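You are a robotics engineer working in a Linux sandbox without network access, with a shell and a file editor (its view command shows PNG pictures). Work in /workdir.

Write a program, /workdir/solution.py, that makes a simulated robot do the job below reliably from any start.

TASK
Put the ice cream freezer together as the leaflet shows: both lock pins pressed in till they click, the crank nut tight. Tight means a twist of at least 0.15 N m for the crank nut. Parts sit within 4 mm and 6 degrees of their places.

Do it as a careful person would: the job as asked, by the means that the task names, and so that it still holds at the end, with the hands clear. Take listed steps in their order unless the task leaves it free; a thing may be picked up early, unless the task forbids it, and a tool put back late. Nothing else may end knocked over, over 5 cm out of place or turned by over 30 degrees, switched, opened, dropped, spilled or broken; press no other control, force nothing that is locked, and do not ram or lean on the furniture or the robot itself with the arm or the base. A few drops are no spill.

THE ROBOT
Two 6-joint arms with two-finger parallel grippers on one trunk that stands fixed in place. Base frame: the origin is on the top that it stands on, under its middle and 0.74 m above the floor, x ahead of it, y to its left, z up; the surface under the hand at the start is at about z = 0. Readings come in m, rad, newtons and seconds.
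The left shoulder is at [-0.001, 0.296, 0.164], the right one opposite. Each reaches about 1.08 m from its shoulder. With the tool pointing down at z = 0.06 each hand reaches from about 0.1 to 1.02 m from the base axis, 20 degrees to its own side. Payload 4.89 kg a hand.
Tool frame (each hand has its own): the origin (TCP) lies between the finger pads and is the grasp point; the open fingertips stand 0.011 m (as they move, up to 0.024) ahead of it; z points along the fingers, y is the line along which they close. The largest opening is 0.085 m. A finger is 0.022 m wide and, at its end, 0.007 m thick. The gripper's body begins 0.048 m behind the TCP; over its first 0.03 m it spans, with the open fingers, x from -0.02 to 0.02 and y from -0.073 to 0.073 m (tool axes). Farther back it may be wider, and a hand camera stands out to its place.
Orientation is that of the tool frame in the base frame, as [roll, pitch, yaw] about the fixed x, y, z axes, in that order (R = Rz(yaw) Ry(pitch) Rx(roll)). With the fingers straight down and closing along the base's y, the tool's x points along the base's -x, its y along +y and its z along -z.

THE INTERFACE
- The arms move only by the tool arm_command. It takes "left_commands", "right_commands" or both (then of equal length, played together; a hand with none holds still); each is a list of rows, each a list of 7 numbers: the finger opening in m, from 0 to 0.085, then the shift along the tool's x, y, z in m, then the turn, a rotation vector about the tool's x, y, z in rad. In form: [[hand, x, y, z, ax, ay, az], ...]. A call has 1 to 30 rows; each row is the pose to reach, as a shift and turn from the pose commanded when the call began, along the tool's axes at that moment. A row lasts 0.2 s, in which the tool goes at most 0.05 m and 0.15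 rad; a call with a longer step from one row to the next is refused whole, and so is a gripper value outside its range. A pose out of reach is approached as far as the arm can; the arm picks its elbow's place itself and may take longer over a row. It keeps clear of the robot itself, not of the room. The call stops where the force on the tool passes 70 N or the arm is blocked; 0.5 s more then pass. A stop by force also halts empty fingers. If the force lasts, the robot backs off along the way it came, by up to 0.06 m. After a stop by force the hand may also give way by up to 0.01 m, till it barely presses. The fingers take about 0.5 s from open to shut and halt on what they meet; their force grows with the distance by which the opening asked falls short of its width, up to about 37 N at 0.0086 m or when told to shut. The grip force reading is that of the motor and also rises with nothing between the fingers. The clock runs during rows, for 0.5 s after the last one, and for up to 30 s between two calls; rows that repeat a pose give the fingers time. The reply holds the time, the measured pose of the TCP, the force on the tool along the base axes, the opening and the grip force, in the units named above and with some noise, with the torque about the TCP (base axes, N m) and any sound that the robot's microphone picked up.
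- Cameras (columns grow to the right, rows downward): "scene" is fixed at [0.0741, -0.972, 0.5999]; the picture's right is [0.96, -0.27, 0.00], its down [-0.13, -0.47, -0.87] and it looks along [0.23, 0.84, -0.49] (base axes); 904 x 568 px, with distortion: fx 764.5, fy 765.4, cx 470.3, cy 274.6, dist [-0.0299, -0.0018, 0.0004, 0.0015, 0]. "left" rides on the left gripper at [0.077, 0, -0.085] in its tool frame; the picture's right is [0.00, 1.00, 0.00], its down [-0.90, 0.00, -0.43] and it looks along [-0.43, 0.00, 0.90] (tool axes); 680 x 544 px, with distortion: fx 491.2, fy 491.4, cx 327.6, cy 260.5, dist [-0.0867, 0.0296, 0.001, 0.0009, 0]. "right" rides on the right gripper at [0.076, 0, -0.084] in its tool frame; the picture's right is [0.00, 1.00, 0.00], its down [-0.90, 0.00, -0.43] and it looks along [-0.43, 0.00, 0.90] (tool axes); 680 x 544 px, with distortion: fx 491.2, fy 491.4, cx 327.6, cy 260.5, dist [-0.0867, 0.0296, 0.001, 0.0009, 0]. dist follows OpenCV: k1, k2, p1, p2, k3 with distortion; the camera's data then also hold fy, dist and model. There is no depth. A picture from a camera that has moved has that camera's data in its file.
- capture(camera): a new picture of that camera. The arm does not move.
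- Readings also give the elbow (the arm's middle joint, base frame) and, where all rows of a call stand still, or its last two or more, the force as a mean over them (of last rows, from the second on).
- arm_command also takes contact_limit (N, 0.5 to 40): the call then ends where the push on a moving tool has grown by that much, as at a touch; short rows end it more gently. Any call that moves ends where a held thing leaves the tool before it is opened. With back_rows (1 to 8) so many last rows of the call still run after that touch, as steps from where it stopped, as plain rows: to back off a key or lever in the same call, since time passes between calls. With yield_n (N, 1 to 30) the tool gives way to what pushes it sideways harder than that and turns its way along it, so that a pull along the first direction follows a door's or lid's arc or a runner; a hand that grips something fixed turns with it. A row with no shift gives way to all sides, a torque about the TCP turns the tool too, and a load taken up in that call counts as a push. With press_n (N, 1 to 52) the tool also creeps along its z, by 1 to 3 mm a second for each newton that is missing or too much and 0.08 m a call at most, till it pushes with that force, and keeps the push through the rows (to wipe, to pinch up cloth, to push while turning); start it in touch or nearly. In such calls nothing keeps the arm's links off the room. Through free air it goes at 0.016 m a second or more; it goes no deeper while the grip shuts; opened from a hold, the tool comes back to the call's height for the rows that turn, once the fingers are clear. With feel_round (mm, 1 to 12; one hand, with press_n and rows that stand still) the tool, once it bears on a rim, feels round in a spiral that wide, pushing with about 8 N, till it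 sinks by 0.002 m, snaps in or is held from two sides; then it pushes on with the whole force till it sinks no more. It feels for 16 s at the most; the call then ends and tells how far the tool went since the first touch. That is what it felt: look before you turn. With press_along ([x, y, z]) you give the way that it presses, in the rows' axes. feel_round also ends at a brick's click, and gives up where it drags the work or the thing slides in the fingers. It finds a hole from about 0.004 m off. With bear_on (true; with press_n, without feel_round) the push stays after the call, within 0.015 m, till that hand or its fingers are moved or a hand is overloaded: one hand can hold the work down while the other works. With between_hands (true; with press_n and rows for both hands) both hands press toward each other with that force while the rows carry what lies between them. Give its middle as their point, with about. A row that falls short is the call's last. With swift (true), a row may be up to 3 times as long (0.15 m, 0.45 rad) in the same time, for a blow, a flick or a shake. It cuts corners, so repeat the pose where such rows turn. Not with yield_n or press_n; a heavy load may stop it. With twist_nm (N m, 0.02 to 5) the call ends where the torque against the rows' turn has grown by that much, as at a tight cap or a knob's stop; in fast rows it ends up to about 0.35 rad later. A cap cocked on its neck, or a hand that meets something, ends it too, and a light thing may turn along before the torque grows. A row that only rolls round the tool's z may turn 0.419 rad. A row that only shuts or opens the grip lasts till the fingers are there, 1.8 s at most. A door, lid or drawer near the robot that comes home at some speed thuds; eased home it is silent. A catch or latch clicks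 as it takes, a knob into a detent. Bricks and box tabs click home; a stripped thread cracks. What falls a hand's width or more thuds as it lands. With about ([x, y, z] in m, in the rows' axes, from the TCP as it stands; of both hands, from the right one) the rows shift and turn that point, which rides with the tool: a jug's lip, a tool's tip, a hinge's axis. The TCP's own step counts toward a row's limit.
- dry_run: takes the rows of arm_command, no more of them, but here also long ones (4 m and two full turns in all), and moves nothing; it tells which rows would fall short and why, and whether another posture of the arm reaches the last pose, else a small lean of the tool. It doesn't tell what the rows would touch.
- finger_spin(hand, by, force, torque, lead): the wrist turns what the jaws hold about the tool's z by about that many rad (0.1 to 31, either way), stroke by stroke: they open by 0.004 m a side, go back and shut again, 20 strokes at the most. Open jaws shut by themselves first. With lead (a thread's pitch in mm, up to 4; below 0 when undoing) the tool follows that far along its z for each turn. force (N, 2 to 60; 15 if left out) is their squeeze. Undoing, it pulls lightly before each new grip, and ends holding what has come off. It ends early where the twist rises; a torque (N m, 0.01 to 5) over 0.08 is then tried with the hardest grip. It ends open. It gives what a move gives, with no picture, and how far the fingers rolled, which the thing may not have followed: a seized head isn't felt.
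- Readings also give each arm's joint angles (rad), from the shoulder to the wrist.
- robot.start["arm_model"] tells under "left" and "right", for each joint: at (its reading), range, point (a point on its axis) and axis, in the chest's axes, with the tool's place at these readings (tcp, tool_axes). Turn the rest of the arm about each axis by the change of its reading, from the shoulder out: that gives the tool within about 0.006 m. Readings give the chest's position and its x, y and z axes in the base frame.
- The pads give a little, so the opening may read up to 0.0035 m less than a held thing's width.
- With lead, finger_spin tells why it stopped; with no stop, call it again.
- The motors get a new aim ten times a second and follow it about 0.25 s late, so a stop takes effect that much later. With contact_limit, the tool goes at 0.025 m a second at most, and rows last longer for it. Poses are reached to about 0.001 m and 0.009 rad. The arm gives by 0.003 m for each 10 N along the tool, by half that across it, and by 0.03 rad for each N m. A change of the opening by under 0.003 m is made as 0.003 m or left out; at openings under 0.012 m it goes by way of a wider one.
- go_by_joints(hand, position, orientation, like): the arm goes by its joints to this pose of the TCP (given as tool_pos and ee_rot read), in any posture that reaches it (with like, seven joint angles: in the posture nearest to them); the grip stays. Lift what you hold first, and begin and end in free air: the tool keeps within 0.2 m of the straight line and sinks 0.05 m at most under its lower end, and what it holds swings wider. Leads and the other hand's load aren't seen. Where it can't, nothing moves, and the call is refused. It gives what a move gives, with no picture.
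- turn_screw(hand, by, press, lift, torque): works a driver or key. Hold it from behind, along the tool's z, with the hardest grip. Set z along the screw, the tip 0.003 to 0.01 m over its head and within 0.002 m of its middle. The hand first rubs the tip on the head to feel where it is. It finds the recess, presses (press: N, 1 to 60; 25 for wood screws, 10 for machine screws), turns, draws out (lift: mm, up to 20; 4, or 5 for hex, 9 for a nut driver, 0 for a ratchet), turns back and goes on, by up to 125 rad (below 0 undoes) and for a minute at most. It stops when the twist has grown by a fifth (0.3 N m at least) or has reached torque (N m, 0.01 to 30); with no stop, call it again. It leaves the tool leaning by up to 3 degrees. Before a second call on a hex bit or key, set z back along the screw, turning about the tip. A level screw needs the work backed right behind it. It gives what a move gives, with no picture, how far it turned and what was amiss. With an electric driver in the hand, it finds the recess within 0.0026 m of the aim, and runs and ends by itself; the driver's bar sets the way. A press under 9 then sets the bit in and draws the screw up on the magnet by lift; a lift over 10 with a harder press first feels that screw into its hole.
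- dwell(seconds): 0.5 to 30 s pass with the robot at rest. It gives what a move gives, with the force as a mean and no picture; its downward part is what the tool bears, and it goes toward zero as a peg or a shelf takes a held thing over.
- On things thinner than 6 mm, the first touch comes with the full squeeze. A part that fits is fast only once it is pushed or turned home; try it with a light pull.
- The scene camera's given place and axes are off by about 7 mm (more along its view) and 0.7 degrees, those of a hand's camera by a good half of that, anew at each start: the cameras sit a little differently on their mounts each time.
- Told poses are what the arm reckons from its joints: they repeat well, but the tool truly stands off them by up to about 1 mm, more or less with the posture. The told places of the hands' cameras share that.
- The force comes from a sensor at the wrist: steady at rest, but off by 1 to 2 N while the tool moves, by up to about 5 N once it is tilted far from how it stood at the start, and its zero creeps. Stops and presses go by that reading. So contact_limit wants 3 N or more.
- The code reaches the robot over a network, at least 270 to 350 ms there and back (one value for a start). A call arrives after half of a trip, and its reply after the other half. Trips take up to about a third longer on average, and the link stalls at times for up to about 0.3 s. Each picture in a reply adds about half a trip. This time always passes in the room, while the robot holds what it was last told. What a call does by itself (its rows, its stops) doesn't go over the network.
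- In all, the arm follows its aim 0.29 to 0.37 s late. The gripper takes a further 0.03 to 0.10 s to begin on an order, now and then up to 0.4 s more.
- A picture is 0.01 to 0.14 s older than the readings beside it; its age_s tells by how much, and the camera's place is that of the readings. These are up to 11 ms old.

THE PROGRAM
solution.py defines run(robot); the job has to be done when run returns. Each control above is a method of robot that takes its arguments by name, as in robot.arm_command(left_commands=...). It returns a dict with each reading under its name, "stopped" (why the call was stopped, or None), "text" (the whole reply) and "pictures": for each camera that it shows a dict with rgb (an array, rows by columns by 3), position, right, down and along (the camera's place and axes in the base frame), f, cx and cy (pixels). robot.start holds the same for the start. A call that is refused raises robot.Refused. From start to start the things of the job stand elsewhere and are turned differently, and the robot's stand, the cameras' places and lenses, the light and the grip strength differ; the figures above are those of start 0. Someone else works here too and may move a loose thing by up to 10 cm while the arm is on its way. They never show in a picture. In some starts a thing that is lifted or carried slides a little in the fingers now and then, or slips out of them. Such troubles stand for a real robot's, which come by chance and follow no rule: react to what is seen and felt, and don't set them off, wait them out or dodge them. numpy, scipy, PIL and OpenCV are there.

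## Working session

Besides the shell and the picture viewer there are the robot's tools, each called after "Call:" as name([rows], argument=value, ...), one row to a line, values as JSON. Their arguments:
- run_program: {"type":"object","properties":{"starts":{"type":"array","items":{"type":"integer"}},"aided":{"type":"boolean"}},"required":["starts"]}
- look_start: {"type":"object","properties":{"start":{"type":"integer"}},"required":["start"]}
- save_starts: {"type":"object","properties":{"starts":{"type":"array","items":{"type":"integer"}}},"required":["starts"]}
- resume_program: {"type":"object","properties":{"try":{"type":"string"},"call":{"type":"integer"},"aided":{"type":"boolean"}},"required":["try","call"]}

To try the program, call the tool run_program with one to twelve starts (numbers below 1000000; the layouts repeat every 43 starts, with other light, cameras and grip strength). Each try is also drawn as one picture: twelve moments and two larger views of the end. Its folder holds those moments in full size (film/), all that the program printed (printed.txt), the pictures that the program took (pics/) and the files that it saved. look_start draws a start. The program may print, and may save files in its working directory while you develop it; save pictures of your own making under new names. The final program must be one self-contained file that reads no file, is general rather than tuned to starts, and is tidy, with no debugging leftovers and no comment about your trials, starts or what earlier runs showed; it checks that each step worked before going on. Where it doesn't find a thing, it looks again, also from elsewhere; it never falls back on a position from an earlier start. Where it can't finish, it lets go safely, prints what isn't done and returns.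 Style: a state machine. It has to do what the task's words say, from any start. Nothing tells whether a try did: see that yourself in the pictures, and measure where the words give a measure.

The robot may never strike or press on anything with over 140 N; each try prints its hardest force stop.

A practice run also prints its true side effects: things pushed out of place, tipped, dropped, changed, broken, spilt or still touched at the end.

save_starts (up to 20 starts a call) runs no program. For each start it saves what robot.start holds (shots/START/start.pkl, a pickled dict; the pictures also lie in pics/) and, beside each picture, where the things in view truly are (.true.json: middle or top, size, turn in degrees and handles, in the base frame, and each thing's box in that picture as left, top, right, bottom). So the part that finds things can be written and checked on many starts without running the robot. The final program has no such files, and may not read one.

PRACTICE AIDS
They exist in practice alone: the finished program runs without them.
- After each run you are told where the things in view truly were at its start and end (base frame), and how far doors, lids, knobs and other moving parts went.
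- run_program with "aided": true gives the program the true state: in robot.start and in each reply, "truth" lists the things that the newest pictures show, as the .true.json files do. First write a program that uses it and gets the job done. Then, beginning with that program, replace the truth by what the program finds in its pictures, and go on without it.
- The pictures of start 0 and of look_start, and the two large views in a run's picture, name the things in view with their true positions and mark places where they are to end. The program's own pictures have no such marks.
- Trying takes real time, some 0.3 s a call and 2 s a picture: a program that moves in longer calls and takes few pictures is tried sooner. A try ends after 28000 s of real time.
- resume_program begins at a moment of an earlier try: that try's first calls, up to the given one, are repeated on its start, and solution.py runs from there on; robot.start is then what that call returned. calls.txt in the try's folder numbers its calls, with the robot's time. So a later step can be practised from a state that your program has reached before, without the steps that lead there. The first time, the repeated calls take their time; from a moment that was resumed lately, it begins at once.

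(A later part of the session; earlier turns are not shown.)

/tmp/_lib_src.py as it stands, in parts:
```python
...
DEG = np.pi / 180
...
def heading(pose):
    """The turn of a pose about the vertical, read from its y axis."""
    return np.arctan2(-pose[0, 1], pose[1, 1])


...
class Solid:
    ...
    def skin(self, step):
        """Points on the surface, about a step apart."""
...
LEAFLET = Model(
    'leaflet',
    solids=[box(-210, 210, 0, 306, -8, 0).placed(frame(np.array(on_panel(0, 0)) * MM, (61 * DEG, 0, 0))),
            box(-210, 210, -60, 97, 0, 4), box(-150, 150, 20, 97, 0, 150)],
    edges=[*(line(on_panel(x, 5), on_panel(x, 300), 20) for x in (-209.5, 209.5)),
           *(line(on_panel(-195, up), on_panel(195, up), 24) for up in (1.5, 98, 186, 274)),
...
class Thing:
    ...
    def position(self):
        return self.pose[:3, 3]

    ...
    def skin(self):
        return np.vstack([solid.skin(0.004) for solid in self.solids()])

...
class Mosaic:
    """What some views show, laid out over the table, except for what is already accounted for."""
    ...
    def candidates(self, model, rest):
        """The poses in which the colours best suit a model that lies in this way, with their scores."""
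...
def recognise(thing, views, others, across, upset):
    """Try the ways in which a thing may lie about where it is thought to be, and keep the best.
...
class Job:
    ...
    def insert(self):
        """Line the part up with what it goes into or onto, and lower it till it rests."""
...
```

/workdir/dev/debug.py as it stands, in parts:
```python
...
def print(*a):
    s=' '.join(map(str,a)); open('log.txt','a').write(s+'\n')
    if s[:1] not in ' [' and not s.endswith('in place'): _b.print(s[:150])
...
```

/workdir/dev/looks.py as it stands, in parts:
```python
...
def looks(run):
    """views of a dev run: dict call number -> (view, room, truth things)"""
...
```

```bash
cd /workdir && cat src/f_search.py; sed -n 1,233p src/b_parts.py
```

```text
# -------------------------------------------------------------- finding things

CELL = 0.004
TABLE_X, TABLE_Y = np.arange(-0.08, 0.92, CELL), np.arange(-0.72, 0.84, CELL)


def colour_maps(image):
    """How much each pixel shows each colour, judged against the table, which fills most of a picture."""
    logs = np.log(cv2.GaussianBlur(image, (0, 0), 1) + 8)
    red, green, blue = np.moveaxis(logs - np.median(logs[::4, ::4], (0, 1)), 2, 0)
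    warm, cold, light = red - green, blue - green, (red + green + blue) / 3
    slope = np.hypot(*np.gradient(light))
    ruddy = ramp(warm, 0.08, 0.18) * ramp(warm, 0.6, 0.45)
    return {'green': ramp(warm, -0.12, -0.3) * ramp(cold, 0.35, 0.15),
            'blue': ramp(cold, 0.25, 0.45) * ramp(warm, -0.05, -0.2),
            'red': ramp(warm, 0.45, 0.75),
            'brass': ramp(cold, -0.28, -0.5) * ramp(warm, 0.7, 0.5),
            'wood': ruddy * ramp(cold, -0.1, -0.2),
            'brown': ruddy * ramp(cold, -0.32, -0.2),
            'tan': ramp(warm, 0.04, 0.09) * ramp(warm, 0.35, 0.25) * ramp(cold, -0.03, -0.09),
            'dark': ramp(light, -0.3, -0.9) * ramp(np.abs(warm), 0.3, 0.15),
            'edged': ramp(cv2.GaussianBlur(slope, (0, 0), 1.5), 0.015, 0.06),
            'table': ramp(np.abs(warm), 0.25, 0.15) * ramp(cold, 0.42, 0.3) * ramp(light, -0.9, -0.6)}


class Mosaic:
    """What some views show, laid out over the table, except for what is already accounted for."""

    def __init__(self, views):
        self.views = views
        self.colours = [colour_maps(view.image) for view in views]
        self.sights = [view.sights(4) for view in views]
        self.covered = [hidden(view.robot + view.load, view.pose[:3, 3], sights.reshape(-1, 3))
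                        for view, sights in zip(views, self.sights)]
        self.right_end, self.left_end, self.front_end = self.table_ends()

    def on_table(self, x, y):
        return (x > -0.03) & (x < self.front_end) & (y > self.right_end) & (y < self.left_end)

    def cover(self, solids):
        for view, sights, covered in zip(self.views, self.sights, self.covered):
            covered |= hidden(solids, view.pose[:3, 3], sights.reshape(-1, 3))

    def layer(self, colour, height):
        """How much of a colour the views show at a height over each cell; NaN where none looks."""
        cells = np.stack(np.broadcast_arrays(TABLE_X[:, None], TABLE_Y, height), -1)
        total = weight = 0
        for view, colours, sights, covered in zip(self.views, self.colours, self.sights, self.covered):
            pixels, inside = view.project(cells)
            free = 1 - cv2.dilate(covered.reshape(sights.shape[:2]).astype(np.float32), None)
            seen = inside * sampled(free, pixels / 4)
            total, weight = total + seen * sampled(colours[colour], pixels), weight + seen
        return np.where(weight > 0.3, total / np.maximum(weight, 0.3), np.nan).astype(np.float32)

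    def candidates(self, model, rest):
        """The poses in which the colours best suit a model that lies in this way, with their scores."""
        colours, pose = model.colours_in(rest), model.resting(*rest)
        if rest in model.falls:
            pose = frame(-mapped(pose, spots(model.outline(UP))).mean(0) * (1, 1, 0)) @ pose
        groups, layers = [], {}
        for name, points in colours.items():
            group = []
            for point in mapped(pose, points):
                key = name, max(round(point[2] / CELL), 0)
                if key not in layers:
                    layer = self.layer(name.split()[-1], key[1] * CELL)
                    layer = np.nan_to_num(1 - layer, nan=0.7) if 'not' in name else np.nan_to_num(layer, nan=0.2)
                    layers[key] = np.pad(layer, 60)
                group.append((point, layers[key]))
            groups.append(group)
        period, radius = (2 * np.pi, 0.07) if rest in model.falls else (model.period, model.radius)
        headings = np.arange(0, period or 0.01, 1.5 * CELL / radius)
        scores = np.ones((len(headings), len(TABLE_X), len(TABLE_Y)), np.float32)
        for score, angle in zip(scores, headings):
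            turn = yawed(angle)[:2, :3] / CELL
            for group in groups:
                corners = [np.rint(turn @ point).astype(int) + 60 for point, _ in group]
                score *= sum(layer[i:i + len(TABLE_X), j:j + len(TABLE_Y)]
                             for (i, j), (_, layer) in zip(corners, group)) / len(group)
        scores *= self.on_table(TABLE_X[:, None], TABLE_Y)
        scores = ndimage.gaussian_filter(scores, (0.5, 0.6, 0.6), mode='wrap')
        window = (2 * int(len(headings) / (period or 1) / 2) + 1, 7, 7)
        peaks = np.argwhere((scores == ndimage.maximum_filter(scores, window, mode='wrap'))
                            & (scores > max(0.12, 0.6 * scores.max())))
        return [(scores[k, i, j], shift(TABLE_X[i], TABLE_Y[j]) @ yawed(headings[k]) @ pose)
                for k, i, j in sorted(peaks, key=lambda peak: -scores[tuple(peak)])[:8]]

    def table_ends(self):
        """Where the table is seen to end: to the right, to the left and ahead."""
        table = self.layer('table', 0)

        def end(strip, places, least):
            beyond = (places > least) & (np.nansum(strip, 0) <= 0.5 * np.isfinite(strip).sum(0))
            return places[beyond].min(initial=places.max())
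        across = table[(TABLE_X > 0.15) & (TABLE_X < 0.7)]
        return (-end(across, -TABLE_Y, 0.5), end(across, TABLE_Y, 0.55),
                end(table[:, np.abs(TABLE_Y) < 0.5].T, TABLE_X, 0.7))


def hollowness(can, views, others):
    """Whether the end that is taken for a can's mouth looks hollow (up to 1) or flat (down to -1)."""
    points = mapped(can.pose, spots(circle(15, 128.5, 6), circle(28, 128.5, 12), circle(38, 128.5, 18)))
    total, weight = 0, 0.1
    for view in views:
        facing = unit(view.pose[:3, 3] - points[0]) @ can.pose[:3, 2]
        seen = view.shows(points, others)
        if facing > 0.2 and seen.sum() > 3:
            logs = np.log(view.image.mean(2) + 8)
            values = sampled(logs, view.project(points[None, seen])[0]) - np.median(logs)
            hollow = max(ramp(values.std(), 0.07, 0.17), ramp(values.mean(), -0.7, -1.2))
            total, weight = total + (2 * hollow - 1) * facing * seen.mean(), weight + facing * seen.mean()
    return total / weight


def recognise(thing, views, others, across, upset):
    """Try the ways in which a thing may lie about where it is thought to be, and keep the best.

    The way that it is thought to lie gives way only to a clearly better one. If it may have been
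    upset, it may also lie in its fallen ways, or aslant on something.
    """
    model = thing.model
    middle = next(iter(model.colours_in(thing.rest).values())).mean(0)
    place = mapped(thing.pose, middle) * (1, 1, 0)
    floors = {0}
    for solid in others:
        top = solid.pose[2, 3] + solid.half[2]
        if solid.pose[2, 2] > 0.99 and top < 0.035 and model.small \
                and solid.distance(place[None] + UP * solid.pose[2, 3])[0] < 0.008:
            floors.add(round(top / (2 * MM)) * 2 * MM)
    tries = []
    for rest, floor in itertools.product(model.ways_to_lie(upset), floors):
        if not model.small and rest[0] != thing.rest[0]:
            continue
        if rest[0] % 180 == 0:
            turns, tilt = {0, model.period / 2}, 0.01
            spin = min(6 * MM / model.radius / DEG, 20) if model.period else 0.01
        elif model.small:
            turns, tilt, spin = np.arange(12) * 30 * DEG, 0.01, 20
        else:
            turns, tilt, spin = (0,), 2 * bool(model.period), 4
        for turn in turns:
            pose = yawed(thing.bearing + turn) @ model.resting(*rest)
            trial = Thing(model, frame(place - mapped(pose, middle) * (1, 1, 0) + UP * floor) @ pose)
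            favour = 1.2 if rest == thing.rest and displacement(thing, trial) < 3 * MM else 1
            pivot = mapped(trial.pose, middle) if trial.lying and not model.small else None
            match = fit([trial], views, others, freedom(across, 1, tilt, spin), 1.2, pivot)
            tries.append((match.merit * favour, match, trial))
    _, match, best = max(tries, key=lambda entry: entry[0])
    thing.pose = best.pose
    if model is CAN and thing.lying:
        flipped = Thing(CAN, thing.pose @ shift(z=128 * MM) @ frame(turn=(np.pi, 0, 0)))
        if hollowness(flipped, views, others) > hollowness(thing, views, others) + 0.2:
            thing.pose = flipped.pose
    elif upset and not model.small and match.trust < 0.6:
        spread = freedom(across, 8, 5, 3 if model.period else 0.01)
        aslant = fit([best], views, others, spread, 1.2, mapped(best.pose, middle))
        if aslant.trust > match.trust + 0.1:
            thing.pose, match = best.pose, aslant
    return match


def search(mosaic, model, others, upset=False):
    """The thing of this model that the mosaic's views show, if there is one."""
    best, least = None, 1.65
    for rest in model.rests[:1] if model.small else model.ways_to_lie(upset):
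        for score, pose in mosaic.candidates(model, rest):
            thing = Thing(model, pose)
            match = recognise(thing, mosaic.views, others, 5, upset)
            quality = score + 0.2 * (rest in model.falls) + 2 * match.trust
            if quality > least and (not thing.fallen or mosaic.on_table(*thing.skin().T[:2]).all()):
                best, least = thing, quality
    return best
# ---------------------------------------------------------------- part models

def circle(radius, z, count, x=0, y=0):
    """Points and tangents of a level circle (mm)."""
    angles = (np.arange(count) + 0.5) * 2 * np.pi / count
    cos, sin, zero = np.cos(angles), np.sin(angles), np.zeros(count)
    points = np.stack([x + radius * cos, y + radius * sin, z + zero], 1)
    return points * MM, np.stack([-sin, cos, zero], 1)


def line(start, end, count):
    """Points and tangents of a straight edge (mm)."""
    start, end = np.array(start, float), np.array(end, float)
    shares = (np.arange(count)[:, None] + 0.5) / count
    return (start + (end - start) * shares) * MM, np.tile(unit(end - start), (count, 1))


def fourfold(start, end, count):
    """A straight edge with its mirror images in x and y."""
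    signs = [np.array([x, y, 1]) for x in (1, -1) for y in (1, -1)]
    return [line(sign * start, sign * end, count) for sign in signs]


def lobes(z, count):
    """The outline of the nut's knob with its eight lobes."""
    def at(angles):
        radius = 14.4 - 0.52 * np.cos(8 * angles)
        return np.stack([radius * np.cos(angles), radius * np.sin(angles), z + 0 * angles], 1) * MM
    angles = (np.arange(count) + 0.5) * 2 * np.pi / count
    return at(angles), unit(at(angles + 0.01) - at(angles - 0.01))


def silhouette(bar, eye, rounding=0.8 * MM):
    """Points and tangents of the outline that an unturned box with rounded edges shows to the eye."""
    middle, half = bar.pose[:3, 3], bar.half - rounding
    points, tangents = [np.empty((0, 3))], [np.empty((0, 3))]
    for axis, signs in itertools.product(range(3), itertools.product((1, -1), repeat=2)):
        outward, tangent = np.insert(signs, axis, 0), np.eye(3)[axis]
        sight = eye - middle - outward * half
        if np.delete(sight * outward, axis).prod() < 0:
            normal = unit(np.cross(tangent, sight))
            count = int(np.sqrt(half[axis] / MM) * 1.3)
            along = (2 * np.arange(count)[:, None] + 1 - count) / count * half[axis] * tangent
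            points.append(middle + outward * half + np.sign(normal @ outward) * rounding * normal + along)
            tangents.append(np.tile(tangent, (count, 1)))
    return np.vstack(points), np.vstack(tangents)


def spots(*curves):
    return np.vstack([points for points, _ in curves])


@dataclass(eq=False)
class Model:
    """What a kind of thing looks like, in its own frame with z up from its foot."""
    name: str
    solids: list
    edges: list                                  # sharp edges
    colours: dict                                # points that show each colour
    flanks: list = field(default_factory=list)   # round walls: x, r0, z0, r1, z1, count
    bars: list = field(default_factory=list)     # boxes with rounded edges
    period: float = 2 * np.pi                    # its symmetry about z; 0 if round
    rests: tuple = ((0, 0),)                     # ways to lie: lean (degrees), height (mm), perhaps a roll
    falls: tuple = ()                            # further ways to lie, after a fall
    fallen_colours: dict = None                  # for those, if the other colours do not suit

    @cached_property
    def radius(self):
        return np.linalg.norm(self.outline(UP)[0][:, :2], axis=1).max()

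    @property
    def small(self):
        return self.radius < 0.03

    @staticmethod
    def resting(tilt, height, roll=0):
        return shift(z=height * MM) @ pitched(tilt * DEG) @ yawed(roll * DEG)

    def ways_to_lie(self, upset):
        return self.rests + self.falls * upset

    def colours_in(self, rest):
        return self.fallen_colours if self.fallen_colours and rest in self.falls else self.colours

    def outline(self, eye):
        """Points and tangents of the edges, with the outlines of flanks and bars as seen from the eye."""
        curves = self.edges + [silhouette(bar, eye) for bar in self.bars]
        for x, r0, z0, r1, z1, count in self.flanks:
            dx, dy, dz = eye / MM - (x, 0, z0)
            cosine = (r0 + (r1 - r0) / (z1 - z0) * dz) / max(np.hypot(dx, dy), 1e-6)
            if abs(cosine) < 0.9:
                for angle in np.arctan2(dy, dx) + np.arccos(cosine) * np.array([1, -1]):
                    cos, sin = np.cos(angle), np.sin(angle)
                    curves.append(line((x + r0 * cos, r0 * sin, z0),
                                       (x + r1 * cos, r1 * sin, z1), count))
        return np.vstack([c[0] for c in curves]), np.vstack([c[1] for c in curves])


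TUB = Model(
    'tub',
    solids=[ring(83, 0, 16), ring(86, 16, 55, 74), ring(90, 55, 100, 78), ring(93.2, 100, 134.8, 82)]
    + [part for s in (1, -1) for part in (
        box(86 * s, 113.8 * s, -21, 21, 132, 175.7), box(88 * s, 99 * s, -12, 12, 85, 132),
        box(86 * s, 114 * s, 17, 21.7, 176, 186.4), box(86 * s, 114 * s, -21.7, -17, 176, 186.4))],
    edges=[circle(93.2, 134.8, 48), circle(83.7, 134.8, 48), circle(4.5, 175.7, 16, 100),
           circle(4.5, 175.7, 16, -100), *fourfold((113.8, 1, 175.7), (113.8, 15, 175.7), 4),
           *fourfold((86, 1, 175.7), (86, 15, 175.7), 4), *fourfold((88, 21.7, 186.4), (112, 21.7, 186.4), 6)],
    colours={'wood': spots(circle(88.5, 135, 28))[[1, 2, 3, 5, 8, 10, 11, 12, 15, 16, 17, 19, 22, 24, 25, 26]],
             'green': spots(*fourfold((90, 10, 176), (110, 10, 176), 3))},
    period=np.pi)

CAN = Model(
    'cream can',
    solids=[ring(45.9, 0, 4), ring(45.9, 4, 128, 42.7)],
    edges=[circle(45.9, 128, 48), circle(42.7, 128, 48), circle(45.7, 0.5, 32)],
    flanks=[(0, 45.9, 10, 45.9, 120, 8)],
    colours={'edged': spots(circle(44.5, 128, 24)), 'not edged': spots(circle(28, 128, 8), circle(62, 128, 8))},
    period=0, falls=((90, 46),),
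    fallen_colours={'edged': spots(*(line((0, y, 0), (0, y, 128), 6) for y in (-46, 46)),
                                   *([part[4:12] for part in circle(45.5, z, 16)] for z in (0, 128))),
                    'not edged': spots(*(line((0, y, 0), (0, y, 128), 3) for y in (-75, 75)),
                                       *(line((-33, y, 20), (-33, y, 108), 3) for y in (-31, 31)),
                                       *(line((-30, -40, z), (-30, 40, z), 3) for z in (-25, 153)))})

BLADES = [box(-41, 41, -3.3, 3.3, 0, 9.8), box(-3.3, 3.3, -40.8, 40.8, 0, 9.8),
          box(-1.9, 1.9, -27.7, 27.7, 28.3, 40.7), box(-1.9, 1.9, -27.7, 27.7, 60.4, 72.8),
          box(29, 41, -3.2, 3.2, 9, 91.5), box(-41, -29, -3.2, 3.2, 9, 91.5), box(-39.7, 39.7, -2.6, 2.6, 92.3, 99.7)]

DASHER = Model(
    'dasher',
    solids=[ring(5.9, 0, 184.6), ring(3.9, 184.6, 207.7)] + BLADES,
    edges=[circle(3, 207.7, 16), circle(5.3, 184.6, 12)],
    flanks=[(0, 5.9, 104, 5.9, 182, 14), (0, 3.9, 187, 3.9, 206, 8)],
    bars=BLADES,
    colours={'edged': spots(line((0, 0, 100), (0, 0, 205), 6), line((-40, 0, 96), (40, 0, 96), 6),
                            line((0, -28, 66), (0, 28, 66), 4), line((0, -41, 7), (0, 41, 7), 4)),
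             'not edged': spots(circle(30, 190, 8), circle(68, 50, 8))},
    period=np.pi, falls=((100, 38.2, 60), (100, 38.2, -60), (100, 41, 90), (100, 41, 0)),
    fallen_colours={'edged': spots(line((0, 0, 0), (0, 0, 205), 12)),
                    'tan': spots(*(line((x, 0, 12), (x, 0, 88), 6) for x in (-35, 35))),
                    'not tan': spots(circle(58, 50, 8), circle(35, 110, 4), circle(35, -8, 4), circle(12, 50, 8))})

LID = Model(
    'lid',
    solids=[ring(49.9, 0, 8, 47), ring(49.9, 8, 12, 6.6), ring(15.7, 12, 29.9, 6.6)],
    edges=[circle(49.9, 12, 48), circle(49.9, 0, 48), circle(15.7, 29.9, 32), circle(6.6, 29.9, 24)],
    flanks=[(0, 15.8, 13, 15.8, 29, 4)],
    colours={'blue': spots(circle(42, 12, 16), circle(11, 30, 4)), 'not blue': spots(circle(62, 12, 12))},
    period=0)

BRIDGE = Model(
    'bridge',
    solids=[box(20, 114, -16, 16, 0, 11.9), box(-114, -20, -16, 16, 0, 11.9), ring(24.9, 0, 17.4, 10.5),
            box(24, 80, -3, 3, 12, 17), box(-80, -24, -3, 3, 12, 17)],
    edges=[*fourfold((28, 15.9, 11.9), (112, 15.9, 11.9), 10), *fourfold((28, 15.9, 0), (112, 15.9, 0), 6),
           *fourfold((113.9, 1, 11.9), (113.9, 15, 11.9), 4), circle(24.9, 17.4, 32), circle(10.5, 17.4, 24),
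           circle(5.2, 11.9, 16, 100), circle(5.2, 11.9, 16, -100)],
    colours={'green': spots(*fourfold((25, 10, 12), (112, 10, 12), 5), circle(19, 18, 8))},
    period=np.pi)

PIN = Model(
    'lock pin',
    solids=[ring(2.1, -25, -21), ring(4, -21, 0), ring(8.9, 0, 2.7), ring(10.9, 2.7, 15.2), ring(7, 15.2, 19.5)],
    edges=[circle(6.4, 19.4, 20), circle(10.9, 15.2, 28), circle(10.9, 2.7, 28), circle(8.9, -0.1, 20),
           circle(2.1, -25.1, 8)],
    flanks=[(0, 10.9, 3.5, 10.9, 14.5, 6), (0, 4, -20, 4, -1, 10), (0, 10.9, 15.2, 6.4, 19.4, 3)],
    colours={'red': spots(circle(6, 5, 4), circle(6, 14, 4))},
    period=0, rests=((90, 11),), falls=((74, 9.7), (132, 18.2), (180, 19.5)))

BUSH = Model(
    'bush',
    solids=[ring(9.6, 0, 14.4, 6.4), ring(14.9, 14.4, 23, 6.4)],
    edges=[circle(14.5, 23, 36), circle(6.4, 23, 24), circle(14.9, 14.4, 36), circle(9.1, 0, 24),
           circle(7.5, 0, 24)],
    flanks=[(0, 14.9, 15, 14.9, 22, 5), (0, 9.6, 2, 9.6, 13.5, 5)],
    colours={'brass': spots(circle(10, 15, 12)), 'not brass': spots(circle(28, 15, 12))},
    period=0, rests=((0, 0), (180, 23), (69, 8.7), (90, 15)))

LEVER = box(10, 85, -7.8, 7.8, 0.3, 8.3)

CRANK = Model(
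    'crank',
    solids=[ring(12.6, 0, 14.1, 4.2), LEVER, ring(11.6, 8, 45, x=75), ring(7.5, 45, 52, x=75)],
    edges=[circle(12.6, 14.1, 36), circle(12.6, 0, 24), circle(4.2, 14.1, 20), circle(7, 52, 16, 75)],
    flanks=[(0, 12.6, 1, 12.6, 13, 4), (75, 11.4, 20, 11.8, 42, 4)],
    bars=[LEVER],
    colours={'green': spots(circle(9, 12, 6), line((15, 0, 6), (55, 0, 6), 6)),
             'not green': spots(circle(4, 45, 4, 75), circle(4, 8, 2, -22))},
    falls=((90, 12.6, 90), (90, 12.6, -90)))

NUT = Model(
    'crank nut',
    solids=[ring(8.7, 0, 12.9), ring(14.1, 12.9, 22), ring(7, 22, 24)],
    edges=[lobes(22, 64), lobes(12.9, 64), circle(8.7, 0, 20)],
    flanks=[(0, 8.7, 1, 8.7, 10, 3)],
    colours={'dark': spots(circle(8, 17, 8)), 'not dark': spots(circle(26, 17, 12))},
    period=np.pi / 4, falls=((68, 8), (90, 14.1), (180, 24)))

HOLDER = Model(
    'pin holder',
    solids=[box(-90, 90, -25, 25, 0, 30)],
    edges=[*fourfold((2, 25, 30), (88, 25, 30), 8), *fourfold((90, 2, 30), (90, 23, 30), 4),
           *fourfold((2, 25, 0), (88, 25, 0), 4), circle(5.5, 30, 16)],
    colours={'brown': spots(*fourfold((0, 19, 30), (95, 19, 30), 5))},
    period=np.pi)


def on_panel(across, up):
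    """A point of the leaflet's slanted face, from its lower edge's middle (mm)."""
    return across, -97 + up * np.cos(61 * DEG), 3 + up * np.sin(61 * DEG)


LEAFLET = Model(
    'leaflet',
    solids=[box(-210, 210, 0, 306, -8, 0).placed(frame(np.array(on_panel(0, 0)) * MM, (61 * DEG, 0, 0))),
            box(-210, 210, -60, 97, 0, 4), box(-150, 150, 20, 97, 0, 150)],
    edges=[*(line(on_panel(x, 5), on_panel(x, 300), 20) for x in (-209.5, 209.5)),
           *(line(on_panel(-195, up), on_panel(195, up), 24) for up in (1.5, 98, 186, 274)),
           *(line(on_panel(x, 102), on_panel(x, 270), 12) for x in (-100, 0, 100)),
           *(line(on_panel(x, 14), on_panel(x, 94), 6) for x in (-100, 50))],
    colours={'edged': MM * np.array([on_panel(*place) for place in (
                 (-25, 50), (125, 50), (-150, 55), (-50, 128), (50, 128), (150, 128), (-50, 220), (50, 220),
                 *((across, 6) for across in range(-180, 181, 60)))]),
             'not edged': MM * np.array([on_panel(*place) for place in (
                 (-78, 50), (27, 50), (68, 30), (185, 30), (-13, 155), (18, 155), (-13, 225), (118, 250))])})

FINGERS = Model(
    'open fingers',
    solids=[],
    edges=[edge for y in (-42.55, 42.55) for edge in (
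        line((10.9, y * 1.035, 7.86), (10.9, y, 7.86), 4), line((8, y, 11.2), (-8, y, 11.2), 10),
        line((-10.9, y, 6), (-10.9, y, -23), 16))],
    colours={})
```

```bash
cd /workdir && for d in runs/057_* runs/051_*; do echo "== $d"; grep -h "press_n': \(28\|38\|50\)" $d/log.txt | cut -c1-110; done 2>/dev/null | head -150
```

```text
== runs/057_start127
   #237 r {'press_n': 28} z232.1 F[-2.6, -4.6, 28.8] Tz0.02 w0.0 snap 
   #323 l {'press_n': 28} z231.8 F[-5.1, 0.2, 28.3] Tz0.02 w0.0 snap 
   #379 l {'press_n': 28} z228.4 F[-4.0, 4.3, 25.3] Tz0.02 w0.0156  
== runs/057_start46
   #309 r {'press_n': 28} z232.0 F[-3.4, -4.6, 29.4] Tz0.0 w0.0 snap 
   #362 r {'press_n': 28} z232.0 F[-4.6, -3.6, 26.9] Tz0.0 w0.0 snap 
   #416 r {'press_n': 28} z231.1 F[-1.9, -1.0, 28.0] Tz0.01 w0.0155  
   #417 r {'press_n': 28} z230.7 F[-1.9, -0.9, 27.7] Tz-0.02 w0.0155  
   #418 r {'press_n': 38} z227.2 F[-4.1, -3.2, 37.6] Tz0.0 w0.016  
== runs/057_start58
   #261 r {'press_n': 28} z231.1 F[-2.9, -4.2, 28.2] Tz-0.01 w0.0 snap 
   #342 r {'press_n': 28} z231.5 F[-4.5, -4.0, 28.7] Tz-0.01 w0.0 snap 
   #392 r {'press_n': 28} z226.7 F[-2.7, -3.4, 28.3] Tz0.01 w0.0163  
== runs/057_start76
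   #271 r {'press_n': 28} z231.9 F[-4.6, -4.1, 27.9] Tz-0.02 w0.0 snap 
   #353 r {'press_n': 28} z232.4 F[-6.1, -2.2, 25.4] Tz0.02 w0.0 snap 
   #405 r {'press_n': 28} z227.4 F[-6.2, -4.0, 26.7] Tz-0.02 w0.0158  
== runs/057_start77
   #242 r {'press_n': 28} z232.9 F[-3.2, -3.7, 27.3] Tz0.02 w0.0 snap 
   #333 l {'press_n': 28} z232.6 F[-4.4, 3.4, 22.7] Tz0.01 w0.0 snap 
   #385 r {'press_n': 28} z227.8 F[-3.1, -2.6, 27.9] Tz0.01 w0.0157  
== runs/057_start78
   #231 r {'press_n': 28} z232.1 F[-1.1, -5.9, 27.5] Tz-0.01 w0.0 snap 
   #315 r {'press_n': 28} z232.2 F[-5.6, -6.0, 29.7] Tz0.01 w0.0 snap 
   #366 r {'press_n': 28} z227.2 F[-2.4, -5.3, 27.7] Tz0.02 w0.0159  
== runs/057_start79
   #311 r {'press_n': 28} z231.6 F[-3.4, -4.9, 28.5] Tz-0.03 w0.0 snap 
   #417 r {'press_n': 28} z231.6 F[-5.6, -4.7, 29.6] Tz0.01 w0.0 snap 
   #468 r {'press_n': 28} z231.3 F[-1.2, -3.1, 29.1] Tz0.02 w0.0165  
   #469 r {'press_n': 28} z231.1 F[-1.3, -3.1, 28.8] Tz0.0 w0.0165  
   #470 r {'press_n': 38} z227.1 F[-2.1, -3.6, 39.0] Tz0.03 w0.0168  
== runs/057_start81
   #362 l {'press_n': 28} z231.9 F[-5.2, 2.2, 26.1] Tz0.03 w0.0 snap 
   #471 r {'press_n': 28} z232.0 F[-0.8, -1.2, 28.0] Tz0.02 w0.0 snap 
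   #566 r {'press_n': 28} z227.2 F[-4.0, -3.2, 27.8] Tz0.0 w0.0161  
== runs/057_start83
   #300 r {'press_n': 28} z231.8 F[-1.6, -5.4, 26.7] Tz0.04 w0.0 snap 
   #361 l {'press_n': 28} z231.7 F[-6.1, 2.3, 26.8] Tz0.02 w0.0 snap 
   #412 r {'press_n': 28} z228.0 F[-2.6, -3.7, 26.0] Tz0.02 w0.016  
== runs/057_start84
   #235 r {'press_n': 28} z232.1 F[-3.3, -6.5, 28.1] Tz0.02 w0.0 snap 
   #318 l {'press_n': 28} z232.7 F[-6.7, -1.5, 27.3] Tz0.03 w0.0 snap 
   #374 l {'press_n': 28} z231.3 F[-1.1, 0.8, 26.7] Tz0.0 w0.0168  
   #375 l {'press_n': 28} z228.7 F[-1.9, 1.3, 27.5] Tz0.01 w0.0168  
   #376 l {'press_n': 38} z227.6 F[-6.6, 2.9, 38.0] Tz-0.01 w0.0144  
== runs/057_start85
   #284 r {'press_n': 28} z231.8 F[-2.4, -1.9, 27.5] Tz0.01 w0.0 snap 
   #343 r {'press_n': 28} z231.8 F[-6.5, -3.3, 27.8] Tz0.0 w0.0 snap 
   #398 r {'press_n': 28} z227.1 F[-3.3, -2.0, 27.2] Tz0.0 w0.0159  
== runs/057_start89
   #284 r {'press_n': 28} z231.5 F[-2.7, -6.1, 26.5] Tz0.01 w0.0 snap 
   #366 r {'press_n': 28} z231.4 F[-3.2, -2.2, 25.6] Tz0.02 w0.0 snap 
   #418 r {'press_n': 28} z230.1 F[0.5, -3.1, 26.9] Tz-0.04 w0.0169  
   #419 r {'press_n': 28} z229.8 F[-1.5, -3.0, 26.8] Tz-0.01 w0.0164  
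   #420 r {'press_n': 38} z226.6 F[-3.5, -3.1, 36.4] Tz-0.02 w0.014  
== runs/051_start130
   #272 r {'press_n': 28} z231.6 F[-1.0, -6.2, 27.0] Tz0.02 w0.0 snap 
   #361 r {'press_n': 28} z231.7 F[-6.0, -0.9, 28.6] Tz0.05 w0.0 snap 
   #417 r {'press_n': 28} z226.9 F[-2.6, -1.3, 27.9] Tz0.04 w0.0163  
== runs/051_start133
   #244 r {'press_n': 28} z231.9 F[-2.2, -3.7, 27.5] Tz0.0 w0.0 snap 
   #329 l {'press_n': 28} z232.0 F[-2.0, 3.7, 28.0] Tz-0.01 w0.0 snap 
   #413 r {'press_n': 28} z228.8 F[-4.1, -5.7, 24.8] Tz0.02 w0.0157  
   #414 r {'press_n': 28} z227.1 F[-4.3, -6.3, 27.7] Tz0.0 w0.0157  
== runs/051_start134
   #245 r {'press_n': 28} z231.6 F[-0.6, -3.4, 28.9] Tz0.06 w0.0 snap 
   #298 r {'press_n': 28} z231.4 F[-4.4, -3.6, 29.7] Tz0.0 w0.0 snap 
   #347 r {'press_n': 28} z227.1 F[-1.9, -0.5, 28.2] Tz0.02 w0.0161  
== runs/051_start138
   #349 r {'press_n': 28} z231.6 F[-3.9, -3.2, 27.6] Tz-0.01 w0.0 snap 
   #441 l {'press_n': 28} z231.4 F[-3.4, 3.8, 28.4] Tz0.04 w0.0 snap 
   #495 r {'press_n': 28} z227.0 F[-2.7, -1.3, 27.4] Tz-0.01 w0.0167  
== runs/051_start140
   #252 l {'press_n': 28} z231.8 F[-4.8, 4.5, 26.1] Tz-0.01 w0.0 snap 
   #337 r {'press_n': 28} z232.1 F[-6.0, -2.4, 28.7] Tz0.04 w0.0 snap 
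   #432 r {'press_n': 28} z228.8 F[-4.4, -3.6, 25.2] Tz-0.02 w0.0158  
   #433 r {'press_n': 28} z227.3 F[-4.9, -4.1, 28.3] Tz0.0 w0.0158  
== runs/051_start145
   #244 r {'press_n': 28} z232.3 F[-4.0, -4.6, 28.6] Tz0.01 w0.0 snap 
   #327 r {'press_n': 28} z231.9 F[-5.8, -3.4, 26.5] Tz0.04 w0.0 snap 
   #383 l {'press_n': 28} z231.0 F[-2.9, 2.4, 27.4] Tz0.05 w0.0164  
   #384 l {'press_n': 28} z228.1 F[-3.0, 2.6, 26.0] Tz0.03 w0.0135  
== runs/051_start146
   #284 r {'press_n': 28} z231.3 F[-1.8, -2.0, 28.1] Tz-0.02 w0.0 snap 
   #339 r {'press_n': 28} z231.4 F[-0.3, -5.6, 28.3] Tz0.05 w0.0 snap 
   #417 r {'press_n': 28} z230.4 F[-1.7, -2.4, 27.5] Tz0.01 w0.0164  
   #418 r {'press_n': 28} z229.7 F[-1.7, -3.0, 27.7] Tz-0.01 w0.0164  
   #419 r {'press_n': 38} z226.6 F[-0.9, -3.6, 36.6] Tz0.01 w0.0169  
== runs/051_start149
   #242 r {'press_n': 28} z231.9 F[-3.5, -4.1, 27.3] Tz0.0 w0.0 snap 
   #328 r {'press_n': 28} z231.8 F[-3.8, -2.0, 27.3] Tz-0.03 w0.0 snap 
   #414 l {'press_n': 28} z230.9 F[-3.4, 4.5, 27.7] Tz0.01 w0.0168  
   #415 l {'press_n': 28} z230.8 F[-3.1, 4.1, 27.9] Tz0.02 w0.0168  
   #416 l {'press_n': 38} z227.2 F[-3.2, 3.9, 39.4] Tz-0.01 w0.0132  
== runs/051_start152
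   #282 r {'press_n': 28} z232.4 F[-1.8, -5.3, 26.8] Tz0.02 w0.0 snap 
   #366 r {'press_n': 28} z232.1 F[-5.5, -2.2, 28.3] Tz0.0 w0.0 snap 
   #418 r {'press_n': 28} z227.3 F[-3.1, -1.1, 28.0] Tz0.0 w0.0165  
== runs/051_start158
   #276 r {'press_n': 28} z232.0 F[-3.3, -4.3, 27.9] Tz0.04 w0.0 snap 
   #363 l {'press_n': 28} z232.6 F[0.2, 5.0, 26.9] Tz-0.02 w0.0 snap 
   #415 r {'press_n': 28} z226.7 F[-3.9, -3.1, 26.7] Tz0.01 w0.0168  
== runs/051_start74
   #229 r {'press_n': 28} z231.5 F[-4.0, -4.2, 27.6] Tz0.02 w0.0 snap 
   #310 r {'press_n': 28} z231.6 F[-2.3, -2.0, 18.6] Tz0.0 w0.0 snap 
   #392 r {'press_n': 28} z226.8 F[-2.6, -1.7, 28.1] Tz0.01 w0.0168  
== runs/051_start92
   #275 l {'press_n': 28} z231.7 F[-1.7, 4.4, 28.6] Tz0.0 w0.0 snap 
   #359 r {'press_n': 28} z231.6 F[-3.9, -4.5, 27.6] Tz0.0 w0.0 snap 
   #411 r {'press_n': 28} z226.9 F[-2.5, -1.5, 24.6] Tz0.02 w0.0159  
```

View /workdir/runs/057_start46/pics/008_left.png

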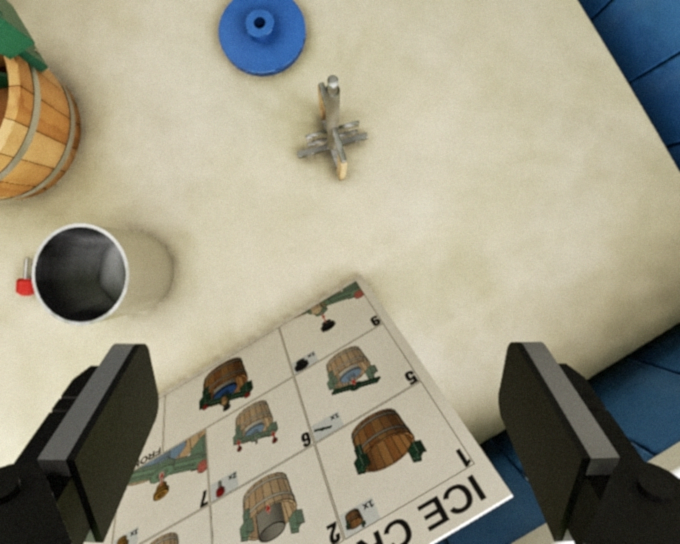

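```bash
cd /workdir && cat dev/looks.py | head -60; cat dev/debug.py | head -120; ls dev shots | head -120
```

```text
import sys; sys.path.insert(0,'/workdir/dev')
from data import *
MODELS={m.name:m for m in NAMES.values()}
def looks(run):
    """views of a dev run: dict call number -> (view, room, truth things)"""
    d=min(glob.glob(f"/workdir/runs/{run}*"),key=len); st,L=pickle.load(open(d+'/looks.pkl','rb')); rb=Rb(); rb.start=st
    pics=sorted(glob.glob(d+'/pics/*.png'),key=lambda f:int(os.path.basename(f).split('_')[0])); pics=pics[len(pics)-len(L):]
    mounts={l['arm']:l['mount'] for l in L}; out={}
    for l,f in zip(L,pics):
        room=Room(); room.unseen=[]; A={h:Arm(rb,h,room) for h in('left','right')}
        for h,a in A.items(): a.tool,a.joints,a.width=l['arms'][h]; a.mount=mounts.get(h,CAMERA)
        room.things=[Thing(MODELS[n],p) for n,p in l['things']]; a=A[l['arm']]
        if l['held'] is not None: a.take(room.things[l['held']])
        v=View.__new__(View); v.arm=a; v.tool=l['tool']; v.lens=l['lens']; v.distortion=l['dist']; v.file=f; v.size=np.array([680,544])
        v.image=cv2.imread(f)[...,::-1].astype(np.float32); v.robot=a.solids(camera=False)+a.partner.solids()+Room.POLE; v.load=placed(a.load,a.tool)
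        v.room=room; v.truth=[true_thing(t) for t in uniq(l['truth'])]; v.n=l['n']; out[l['n']]=v
    return out
def crop(v,things,k=3,others=(),size=None,mark=True):
    p=np.vstack([t.outline(v.pose[:3,3])[0] for t in things]); u,ins=v.project(p); u=u[ins]
    lo=np.maximum(u.min(0)-15,0).astype(int); hi=np.minimum(u.max(0)+15,v.size).astype(int)
    if size: k=min(size/(hi-lo).max(),8)
    v=copy.copy(v); v.load=[]
    im=draw(v,things if mark else [],others,k); return im[int(lo[1]*k):int(hi[1]*k),int(lo[0]*k):int(hi[0]*k)]


# ===== debug wrapper (dev builds only) =====
import time as _time, pickle as _pickle, builtins as _b
def print(*a):
    s=' '.join(map(str,a)); open('log.txt','a').write(s+'\n')
    if s[:1] not in ' [' and not s.endswith('in place'): _b.print(s[:150])
_NAMES={'freezer tub':TUB,'cream can':CAN,'dasher':DASHER,'can lid':LID,'freezer bridge':BRIDGE,'bearing bush':BUSH,'lock pin':PIN,'freezer crank':CRANK,'crank nut':NUT,'leaflet':LEAFLET,'pin holder':HOLDER}
_MID={TUB:93.5,CAN:64,DASHER:104,LID:15,BRIDGE:9,BUSH:11.5,PIN:-2.5,CRANK:26,NUT:12,LEAFLET:133,HOLDER:15}
class _Rob:
    def __init__(s,r): s.r=r; s.start=r.start; s.Refused=r.Refused; s.n=0; s.truth=[]; s.t=0
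    def __getattr__(s,k):
        def f(**kw):
            s.n+=1; r=getattr(s.r,k)(**kw)
            if k=='dry_run' and 'every row is in reach' not in r['text']: print(f'   #{s.n} dry',r['text'][:420].replace('\n',' '))
            if k=='capture': s.truth=r.get('truth',[])
            if k=='arm_command':
                s.t=r['time_s']; h='left' if 'left_commands' in kw else 'right'; o={a:b for a,b in kw.items() if 'commands' not in a and a!='press_along'}
                if r['stopped'] or r.get('heard') or 'press_n' in o:
                    print(f"   #{s.n} {h[0]} {o} z{r[h+'_tool_pos'][2]*1e3:.1f} F{r[h+'_ft_force']} Tz{r[h+'_torque'][2]} w{r[h+'_width']} {r.get('heard') or ''} {(r['stopped'] or '')[11:95].replace('the force on the tool changed by as much as was asked','touch')}")
            return r
        return f
def _err(job,th):
    c=mapped(th.pose,(.0373*(th.model is CRANK),0,_MID[th.model]*MM)); ts=[t for t in job.robot.truth if _NAMES.get(t['name']) is th.model]
    if not ts: return f'{th.model.name[-4:]}:?t{lean(th.pose)/DEG:.1f}'
    t=min(ts,key=lambda t:np.linalg.norm(c-t['centre'])); e=(c-t['centre'])*1e3
    y=f" y{wrapped(heading(th.pose)-t['yaw']*DEG,th.model.period)/DEG:.1f}" if th.model.period>1 else ''
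    return f"{th.model.name[-4:]}:({e[0]:.1f},{e[1]:.1f},{e[2]:.1f}) t{lean(th.pose)/DEG:.1f}/{t['tilt']}{y}"
_last=[]
_fit=fit
def fit(*a,**k):
    m=_fit(*a,**k); _last.append(m); return m
def _wrap(name,after):
    old=getattr(Job,name)
    def f(self,*a,**k):
        _last.clear(); pre=self.carrier.hold.copy() if self.carrier else None
        try: return old(self,*a,**k)
        finally: print(f'   #{self.robot.n} {name}',after(self,pre,*a))
    setattr(Job,name,f)
_ms=lambda ms:' '.join(f'{m.share:.2f}/{m.count}' for m in ms)
def _dh(j,pre):
    d=j.carrier.hold@inverse(pre); return f'd{((j.carrier.hold-pre)[:3,3]*1e3).round(1)} r{(turn_of(d)/DEG).round(1)}'
_wrap('confirm',lambda j,pre,th,*a:_err(j,th)+' '+_ms([max(_last,key=lambda m:m.merit)]))
_wrap('sight_held',lambda j,pre,v:_err(j,j.carrier.held)+' '+_ms(_last)+' '+_dh(j,pre))
_wrap('sight_freezer',lambda j,pre,v,parts=():' '.join(_err(j,t) for t in [j.freezer[0],*parts])+' '+_ms(_last))
_disp=displacement; _D=[0]
def displacement(a,b):
    _D[0]=_disp(a,b); return _D[0]
_wrap('check_seat',lambda j,pre,th,v:_err(j,th)+f' z{th.position[2]*1e3:.1f} '+_ms(_last)+f' disp{_D[0]*1e3:.1f}')
_wrap('sight_crank',lambda j,pre,a:' '.join(_err(j,t) for t in j.freezer[-2:])+f' z{j.freezer[-1].position[2]*1e3:.1f} '+_ms(_last[-1:]))
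def _state(name):
    old=getattr(Job,name)
    def f(self):
        t=_time.process_time(); n=self.robot.n
        if name=='choose': _save(self)
        try: return old(self)
        except (Trouble,self.robot.Refused): raise
        except Exception:
            import traceback; _b.print('BUG',traceback.format_exc()[-700:]); raise
        finally:
            p=self.plan; x=''
            if name in('choose','carry') and p:
                end=(p.thing.pose if p.target is None else p.target)@inverse(p.thing.pose)@(p.tool if name=='choose' else p.arm.tool); tl=lambda T: round(np.arctan2(T[2,0],-T[2,2])/DEG)
                x=f"{p.thing.model.name} {p.arm.name[0]}{'' if p.step else '*'} {tl(p.tool)}>{tl(end)} c{p.cost:.1f} at {p.thing.position.round(3)}"
            if name=='align': x=_err(self,self.freezer[-1])
            print(f'[{name} #{n}-{self.robot.n} t{self.robot.t:.0f} cpu{_time.process_time()-t:.0f}] {x}')
            _dump(self,name)
    setattr(Job,name,f)
_LOOKS=[]
def _dump(j,name):
    _pickle.dump(({k:v for k,v in j.robot.start.items() if k!='pictures'},_LOOKS),open('looks.pkl','wb'))
_look=Arm.look
def look(self):
    v=_look(self); R=self.room
    _LOOKS.append(dict(n=self.robot.n,arm=self.name,tool=v.tool,lens=v.lens,dist=v.distortion,mount=self.mount,truth=self.robot.truth,
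        arms={a.name:(a.tool,a.joints,a.width) for a in R.arms},held=R.things.index(self.held) if self.held else None,
        things=[(t.model.name,t.pose.copy()) for t in R.things]))
    return v
Arm.look=look
for _s in State:
    if _s is not State.END: _state(_s.name.lower())
_STATES={}
_cal=calibrate
def calibrate(arm,views):
    _cal(arm,views); print(f'   cal {arm.name} {arm.mount_share:.2f}',((inverse(CAMERA)@arm.mount)[:3,3]*1e3).round(1))
def _save(j):
    R=j.room
    _STATES[j.robot.n]=dict(start={k:v for k,v in j.robot.start.items() if k not in('pictures','truth')},done=j.done,walls=(R.left_wall,R.front_wall),
        things=[(t.model.name,t.pose.copy()) for t in R.things],freezer=[R.things.index(t) for t in j.freezer],arms=[(a.mount,a.opening) for a in j.arms])
    _pickle.dump(_STATES,open('states.pkl','wb'))
_DROPS={}   # model -> (rise, turn vector in the thing's frame): test drops
_carry=Job.carry
def _drop(self):
    arm=self.carrier; th=arm.held
    if th.model in _DROPS and self.plan.step:
        rise,turn=_DROPS.pop(th.model); arm.slide(shift(z=rise)@arm.tool)
        for sign in (1,-1):
            try: arm.travel(arm.tool@pitched(sign*turn*DEG)); break
            except Trouble: print('   no tilt')
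        arm.held=None; arm.grip(min(arm.width+.03,OPEN)); raise Lost('TEST DROP')
    return _carry(self)
Job.carry=_drop
_LATE=set()   # models let fall just above their place
_lower=Job.lower
def _late(self,arm,tool,highest):
    if arm.held.model in _LATE:
        _LATE.discard(arm.held.model); arm.held=None; arm.grip(self.plan.opening); raise Lost('TEST DROP LATE')
    return _lower(self,arm,tool,highest)
Job.lower=_late
_wrap('inspect',lambda j,pre:_ms([max(_last or[Match()],key=lambda m:m.merit)]))
_RESUME=None
def run(robot):
    rob=_Rob(robot)
    if _RESUME is None: return Job(rob).run()
    n,S=_pickle.loads(bytes.fromhex(_RESUME)); rob.n=n
    rob.start={**S['start'],**rob.dwell(seconds=.5)}; rob.start['pictures']={h:rob.capture(camera=h)['pictures'][h] for h in('left','right')}
    j=Job(rob); R=j.room; M={m.name:m for m in _NAMES.values()}; j.done=S['done']; R.left_wall,R.front_wall=S['walls']; R.unseen=[]
    R.things=[Thing(M[a],b) for a,b in S['things']]; j.freezer=[R.things[i] for i in S['freezer']]
    for a,(m,o) in zip(j.arms,S['arms']): a.mount,a.opening,a.mount_share=m,o,1
    first=[True]; old=j.survey
dev:
around.py
ba.py
base.py
cal.py
collect.py
data.py
debug.py
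ed.py
explore008.py
fake.py
final_052.py
fing.py
fingeye.pkl
geo.py
grid.py
handeye.pkl
kin.py
leaf.py
lib.py
looks.py
m_all.py
m_dasher.py
margins.py
probe.py
probe_an.py
probe_an2.py
resume.py
s1.png
s2.png
s3.png
shape.py
sheet.py
show.sh
sim.py
st.py
t_plan.py
t_search.py
t_survey.py
truth.py
v.png
v2.png
v3.png
x1.py
x10.py
x11.py
x12.py
x13.py
x14.py
x15.py
x16.py
x17.py
x18.py
x2.py
x20.py
x21.py
x22.py
x23.py
x24.py
x25.py
x26.py
x27.py
x28.py
x3.py
x30.py
x31.py
x32.py
x33.py
x34.py
x35.py
x36.py
x37.py
x38.py
x39.py
x4.py
x40.py
x41.py
x42.py
x43.py
x44.py
x45.py
x46.py
x47.py
x48.py
x49.py
x5.py
x50.py
x51.py
x52.py
x53.py
x6.py
x7.py
x8.py
x9.py
xh.py

shots:
0
1
10
11
12
13
14
15
16
17
18
19
2
20
21
22
23
24
25
26
27
28
29
```

```bash
cd /workdir && export OMP_NUM_THREADS=1 OPENBLAS_NUM_THREADS=1 && cat > dev/x54.py <<'E'
import sys; sys.path.insert(0,'/workdir/dev')
from looks import *
L=looks('057_start46')
ns=[n for n in L if n<72]; print(ns)
vs=[L[n] for n in ns]
tr=[t for v in vs for t in v.truth if t.model is LEAFLET][0]
print('true',tr.position.round(3),heading(tr.pose)/DEG, tr.skin().min(0).round(3), tr.skin().max(0).round(3))
for views in (vs[:6],vs):
    m=Mosaic(views); print(m.right_end,m.left_end,m.front_end)
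    for score,pose in m.candidates(LEAFLET,(0,0)):
        th=Thing(LEAFLET,pose); p0=th.position.copy(); mt=recognise(th,views,[],5,False)
        print(round(score,2),p0.round(3),round(heading(pose)/DEG),round(mt.trust,2),mt.count,th.position.round(3),round(score+2*mt.trust,2))
    th=Thing(LEAFLET,tr.pose.copy()); mt=recognise(th,views,[],5,False); print('from truth',mt.trust,mt.count,th.position.round(3))
E
python dev/x54.py; grep -l "not found" runs/05*/printed.txt | xargs grep -h "not found" | sort | uniq -c; grep -l "not found: leaflet" runs/0[45]*/printed.txt
```

```text
[7, 10, 13, 18, 21, 24, 29, 32, 37, 40, 45, 48, 51, 54, 59, 63]
true [0.67 0.03 0.  ] -89.0 [ 0.57 -0.18 -0.  ] [0.77 0.24 0.27]
-0.6679999999999999 0.6320000000000012 0.8120000000000008
0.55 [0.67 0.04 0.  ] -89 0.47 273 [ 0.67  0.03 -0.  ] 1.48
0.53 [ 0.66 -0.06  0.  ] 111 0.23 144 [ 0.78 -0.    0.  ] 0.98
0.52 [0.71 0.22 0.  ] 26 0.22 144 [0.79 0.1  0.  ] 0.96
0.52 [0.62 0.14 0.  ] 56 0.22 161 [0.74 0.08 0.  ] 0.96
0.51 [ 0.71 -0.22  0.  ] 102 0.22 66 [ 0.83 -0.18 -0.  ] 0.94
0.51 [ 0.64 -0.13  0.  ] 129 0.2 192 [ 0.73 -0.04  0.  ] 0.9
0.51 [0.63 0.07 0.  ] 90 0.28 159 [0.76 0.07 0.  ] 1.07
0.5 [0.64 0.14 0.  ] 60 0.23 148 [ 0.76  0.09 -0.  ] 0.97
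from truth 0.46804572113795806 273 [ 0.67  0.03 -0.  ]
-0.6719999999999999 0.6320000000000012 0.8120000000000008
0.66 [0.67 0.04 0.  ] -89 0.48 662 [ 0.67  0.03 -0.  ] 1.61
0.58 [0.73 0.48 0.  ] 126 0.16 135 [ 0.83  0.56 -0.  ] 0.91
0.57 [0.73 0.54 0.  ] 90 0.22 170 [0.74 0.54 0.  ] 1.02
0.52 [0.66 0.24 0.  ] 51 0.2 379 [ 0.77  0.17 -0.  ] 0.93
0.52 [0.71 0.5  0.  ] 93 0.2 145 [ 0.84  0.52 -0.  ] 0.92
0.51 [0.73 0.53 0.  ] 125 0.2 102 [ 0.83  0.62 -0.  ] 0.91
0.5 [0.77 0.26 0.  ] 77 0.26 150 [0.78 0.25 0.  ] 1.03
0.49 [ 0.74 -0.    0.  ] 90 0.42 251 [ 0.74 -0.01  0.  ] 1.33
from truth 0.4781618781964211 662 [ 0.67  0.03 -0.  ]
      5 CHOOSE: the cream can is not found
      7 SURVEY: the tub is not found
      1 not found: crank nut
      2 not found: cream can
      3 not found: cream can, dasher
      3 not found: leaflet
      5 not found: leaflet, cream can
      2 not found: leaflet, cream can, dasher
      1 not found: leaflet, dasher
      1 not found: leaflet, tub, cream can
      1 not found: leaflet, tub, dasher
      8 not found: tub
runs/050_start74/printed.txt
runs/057_start46/printed.txt
```

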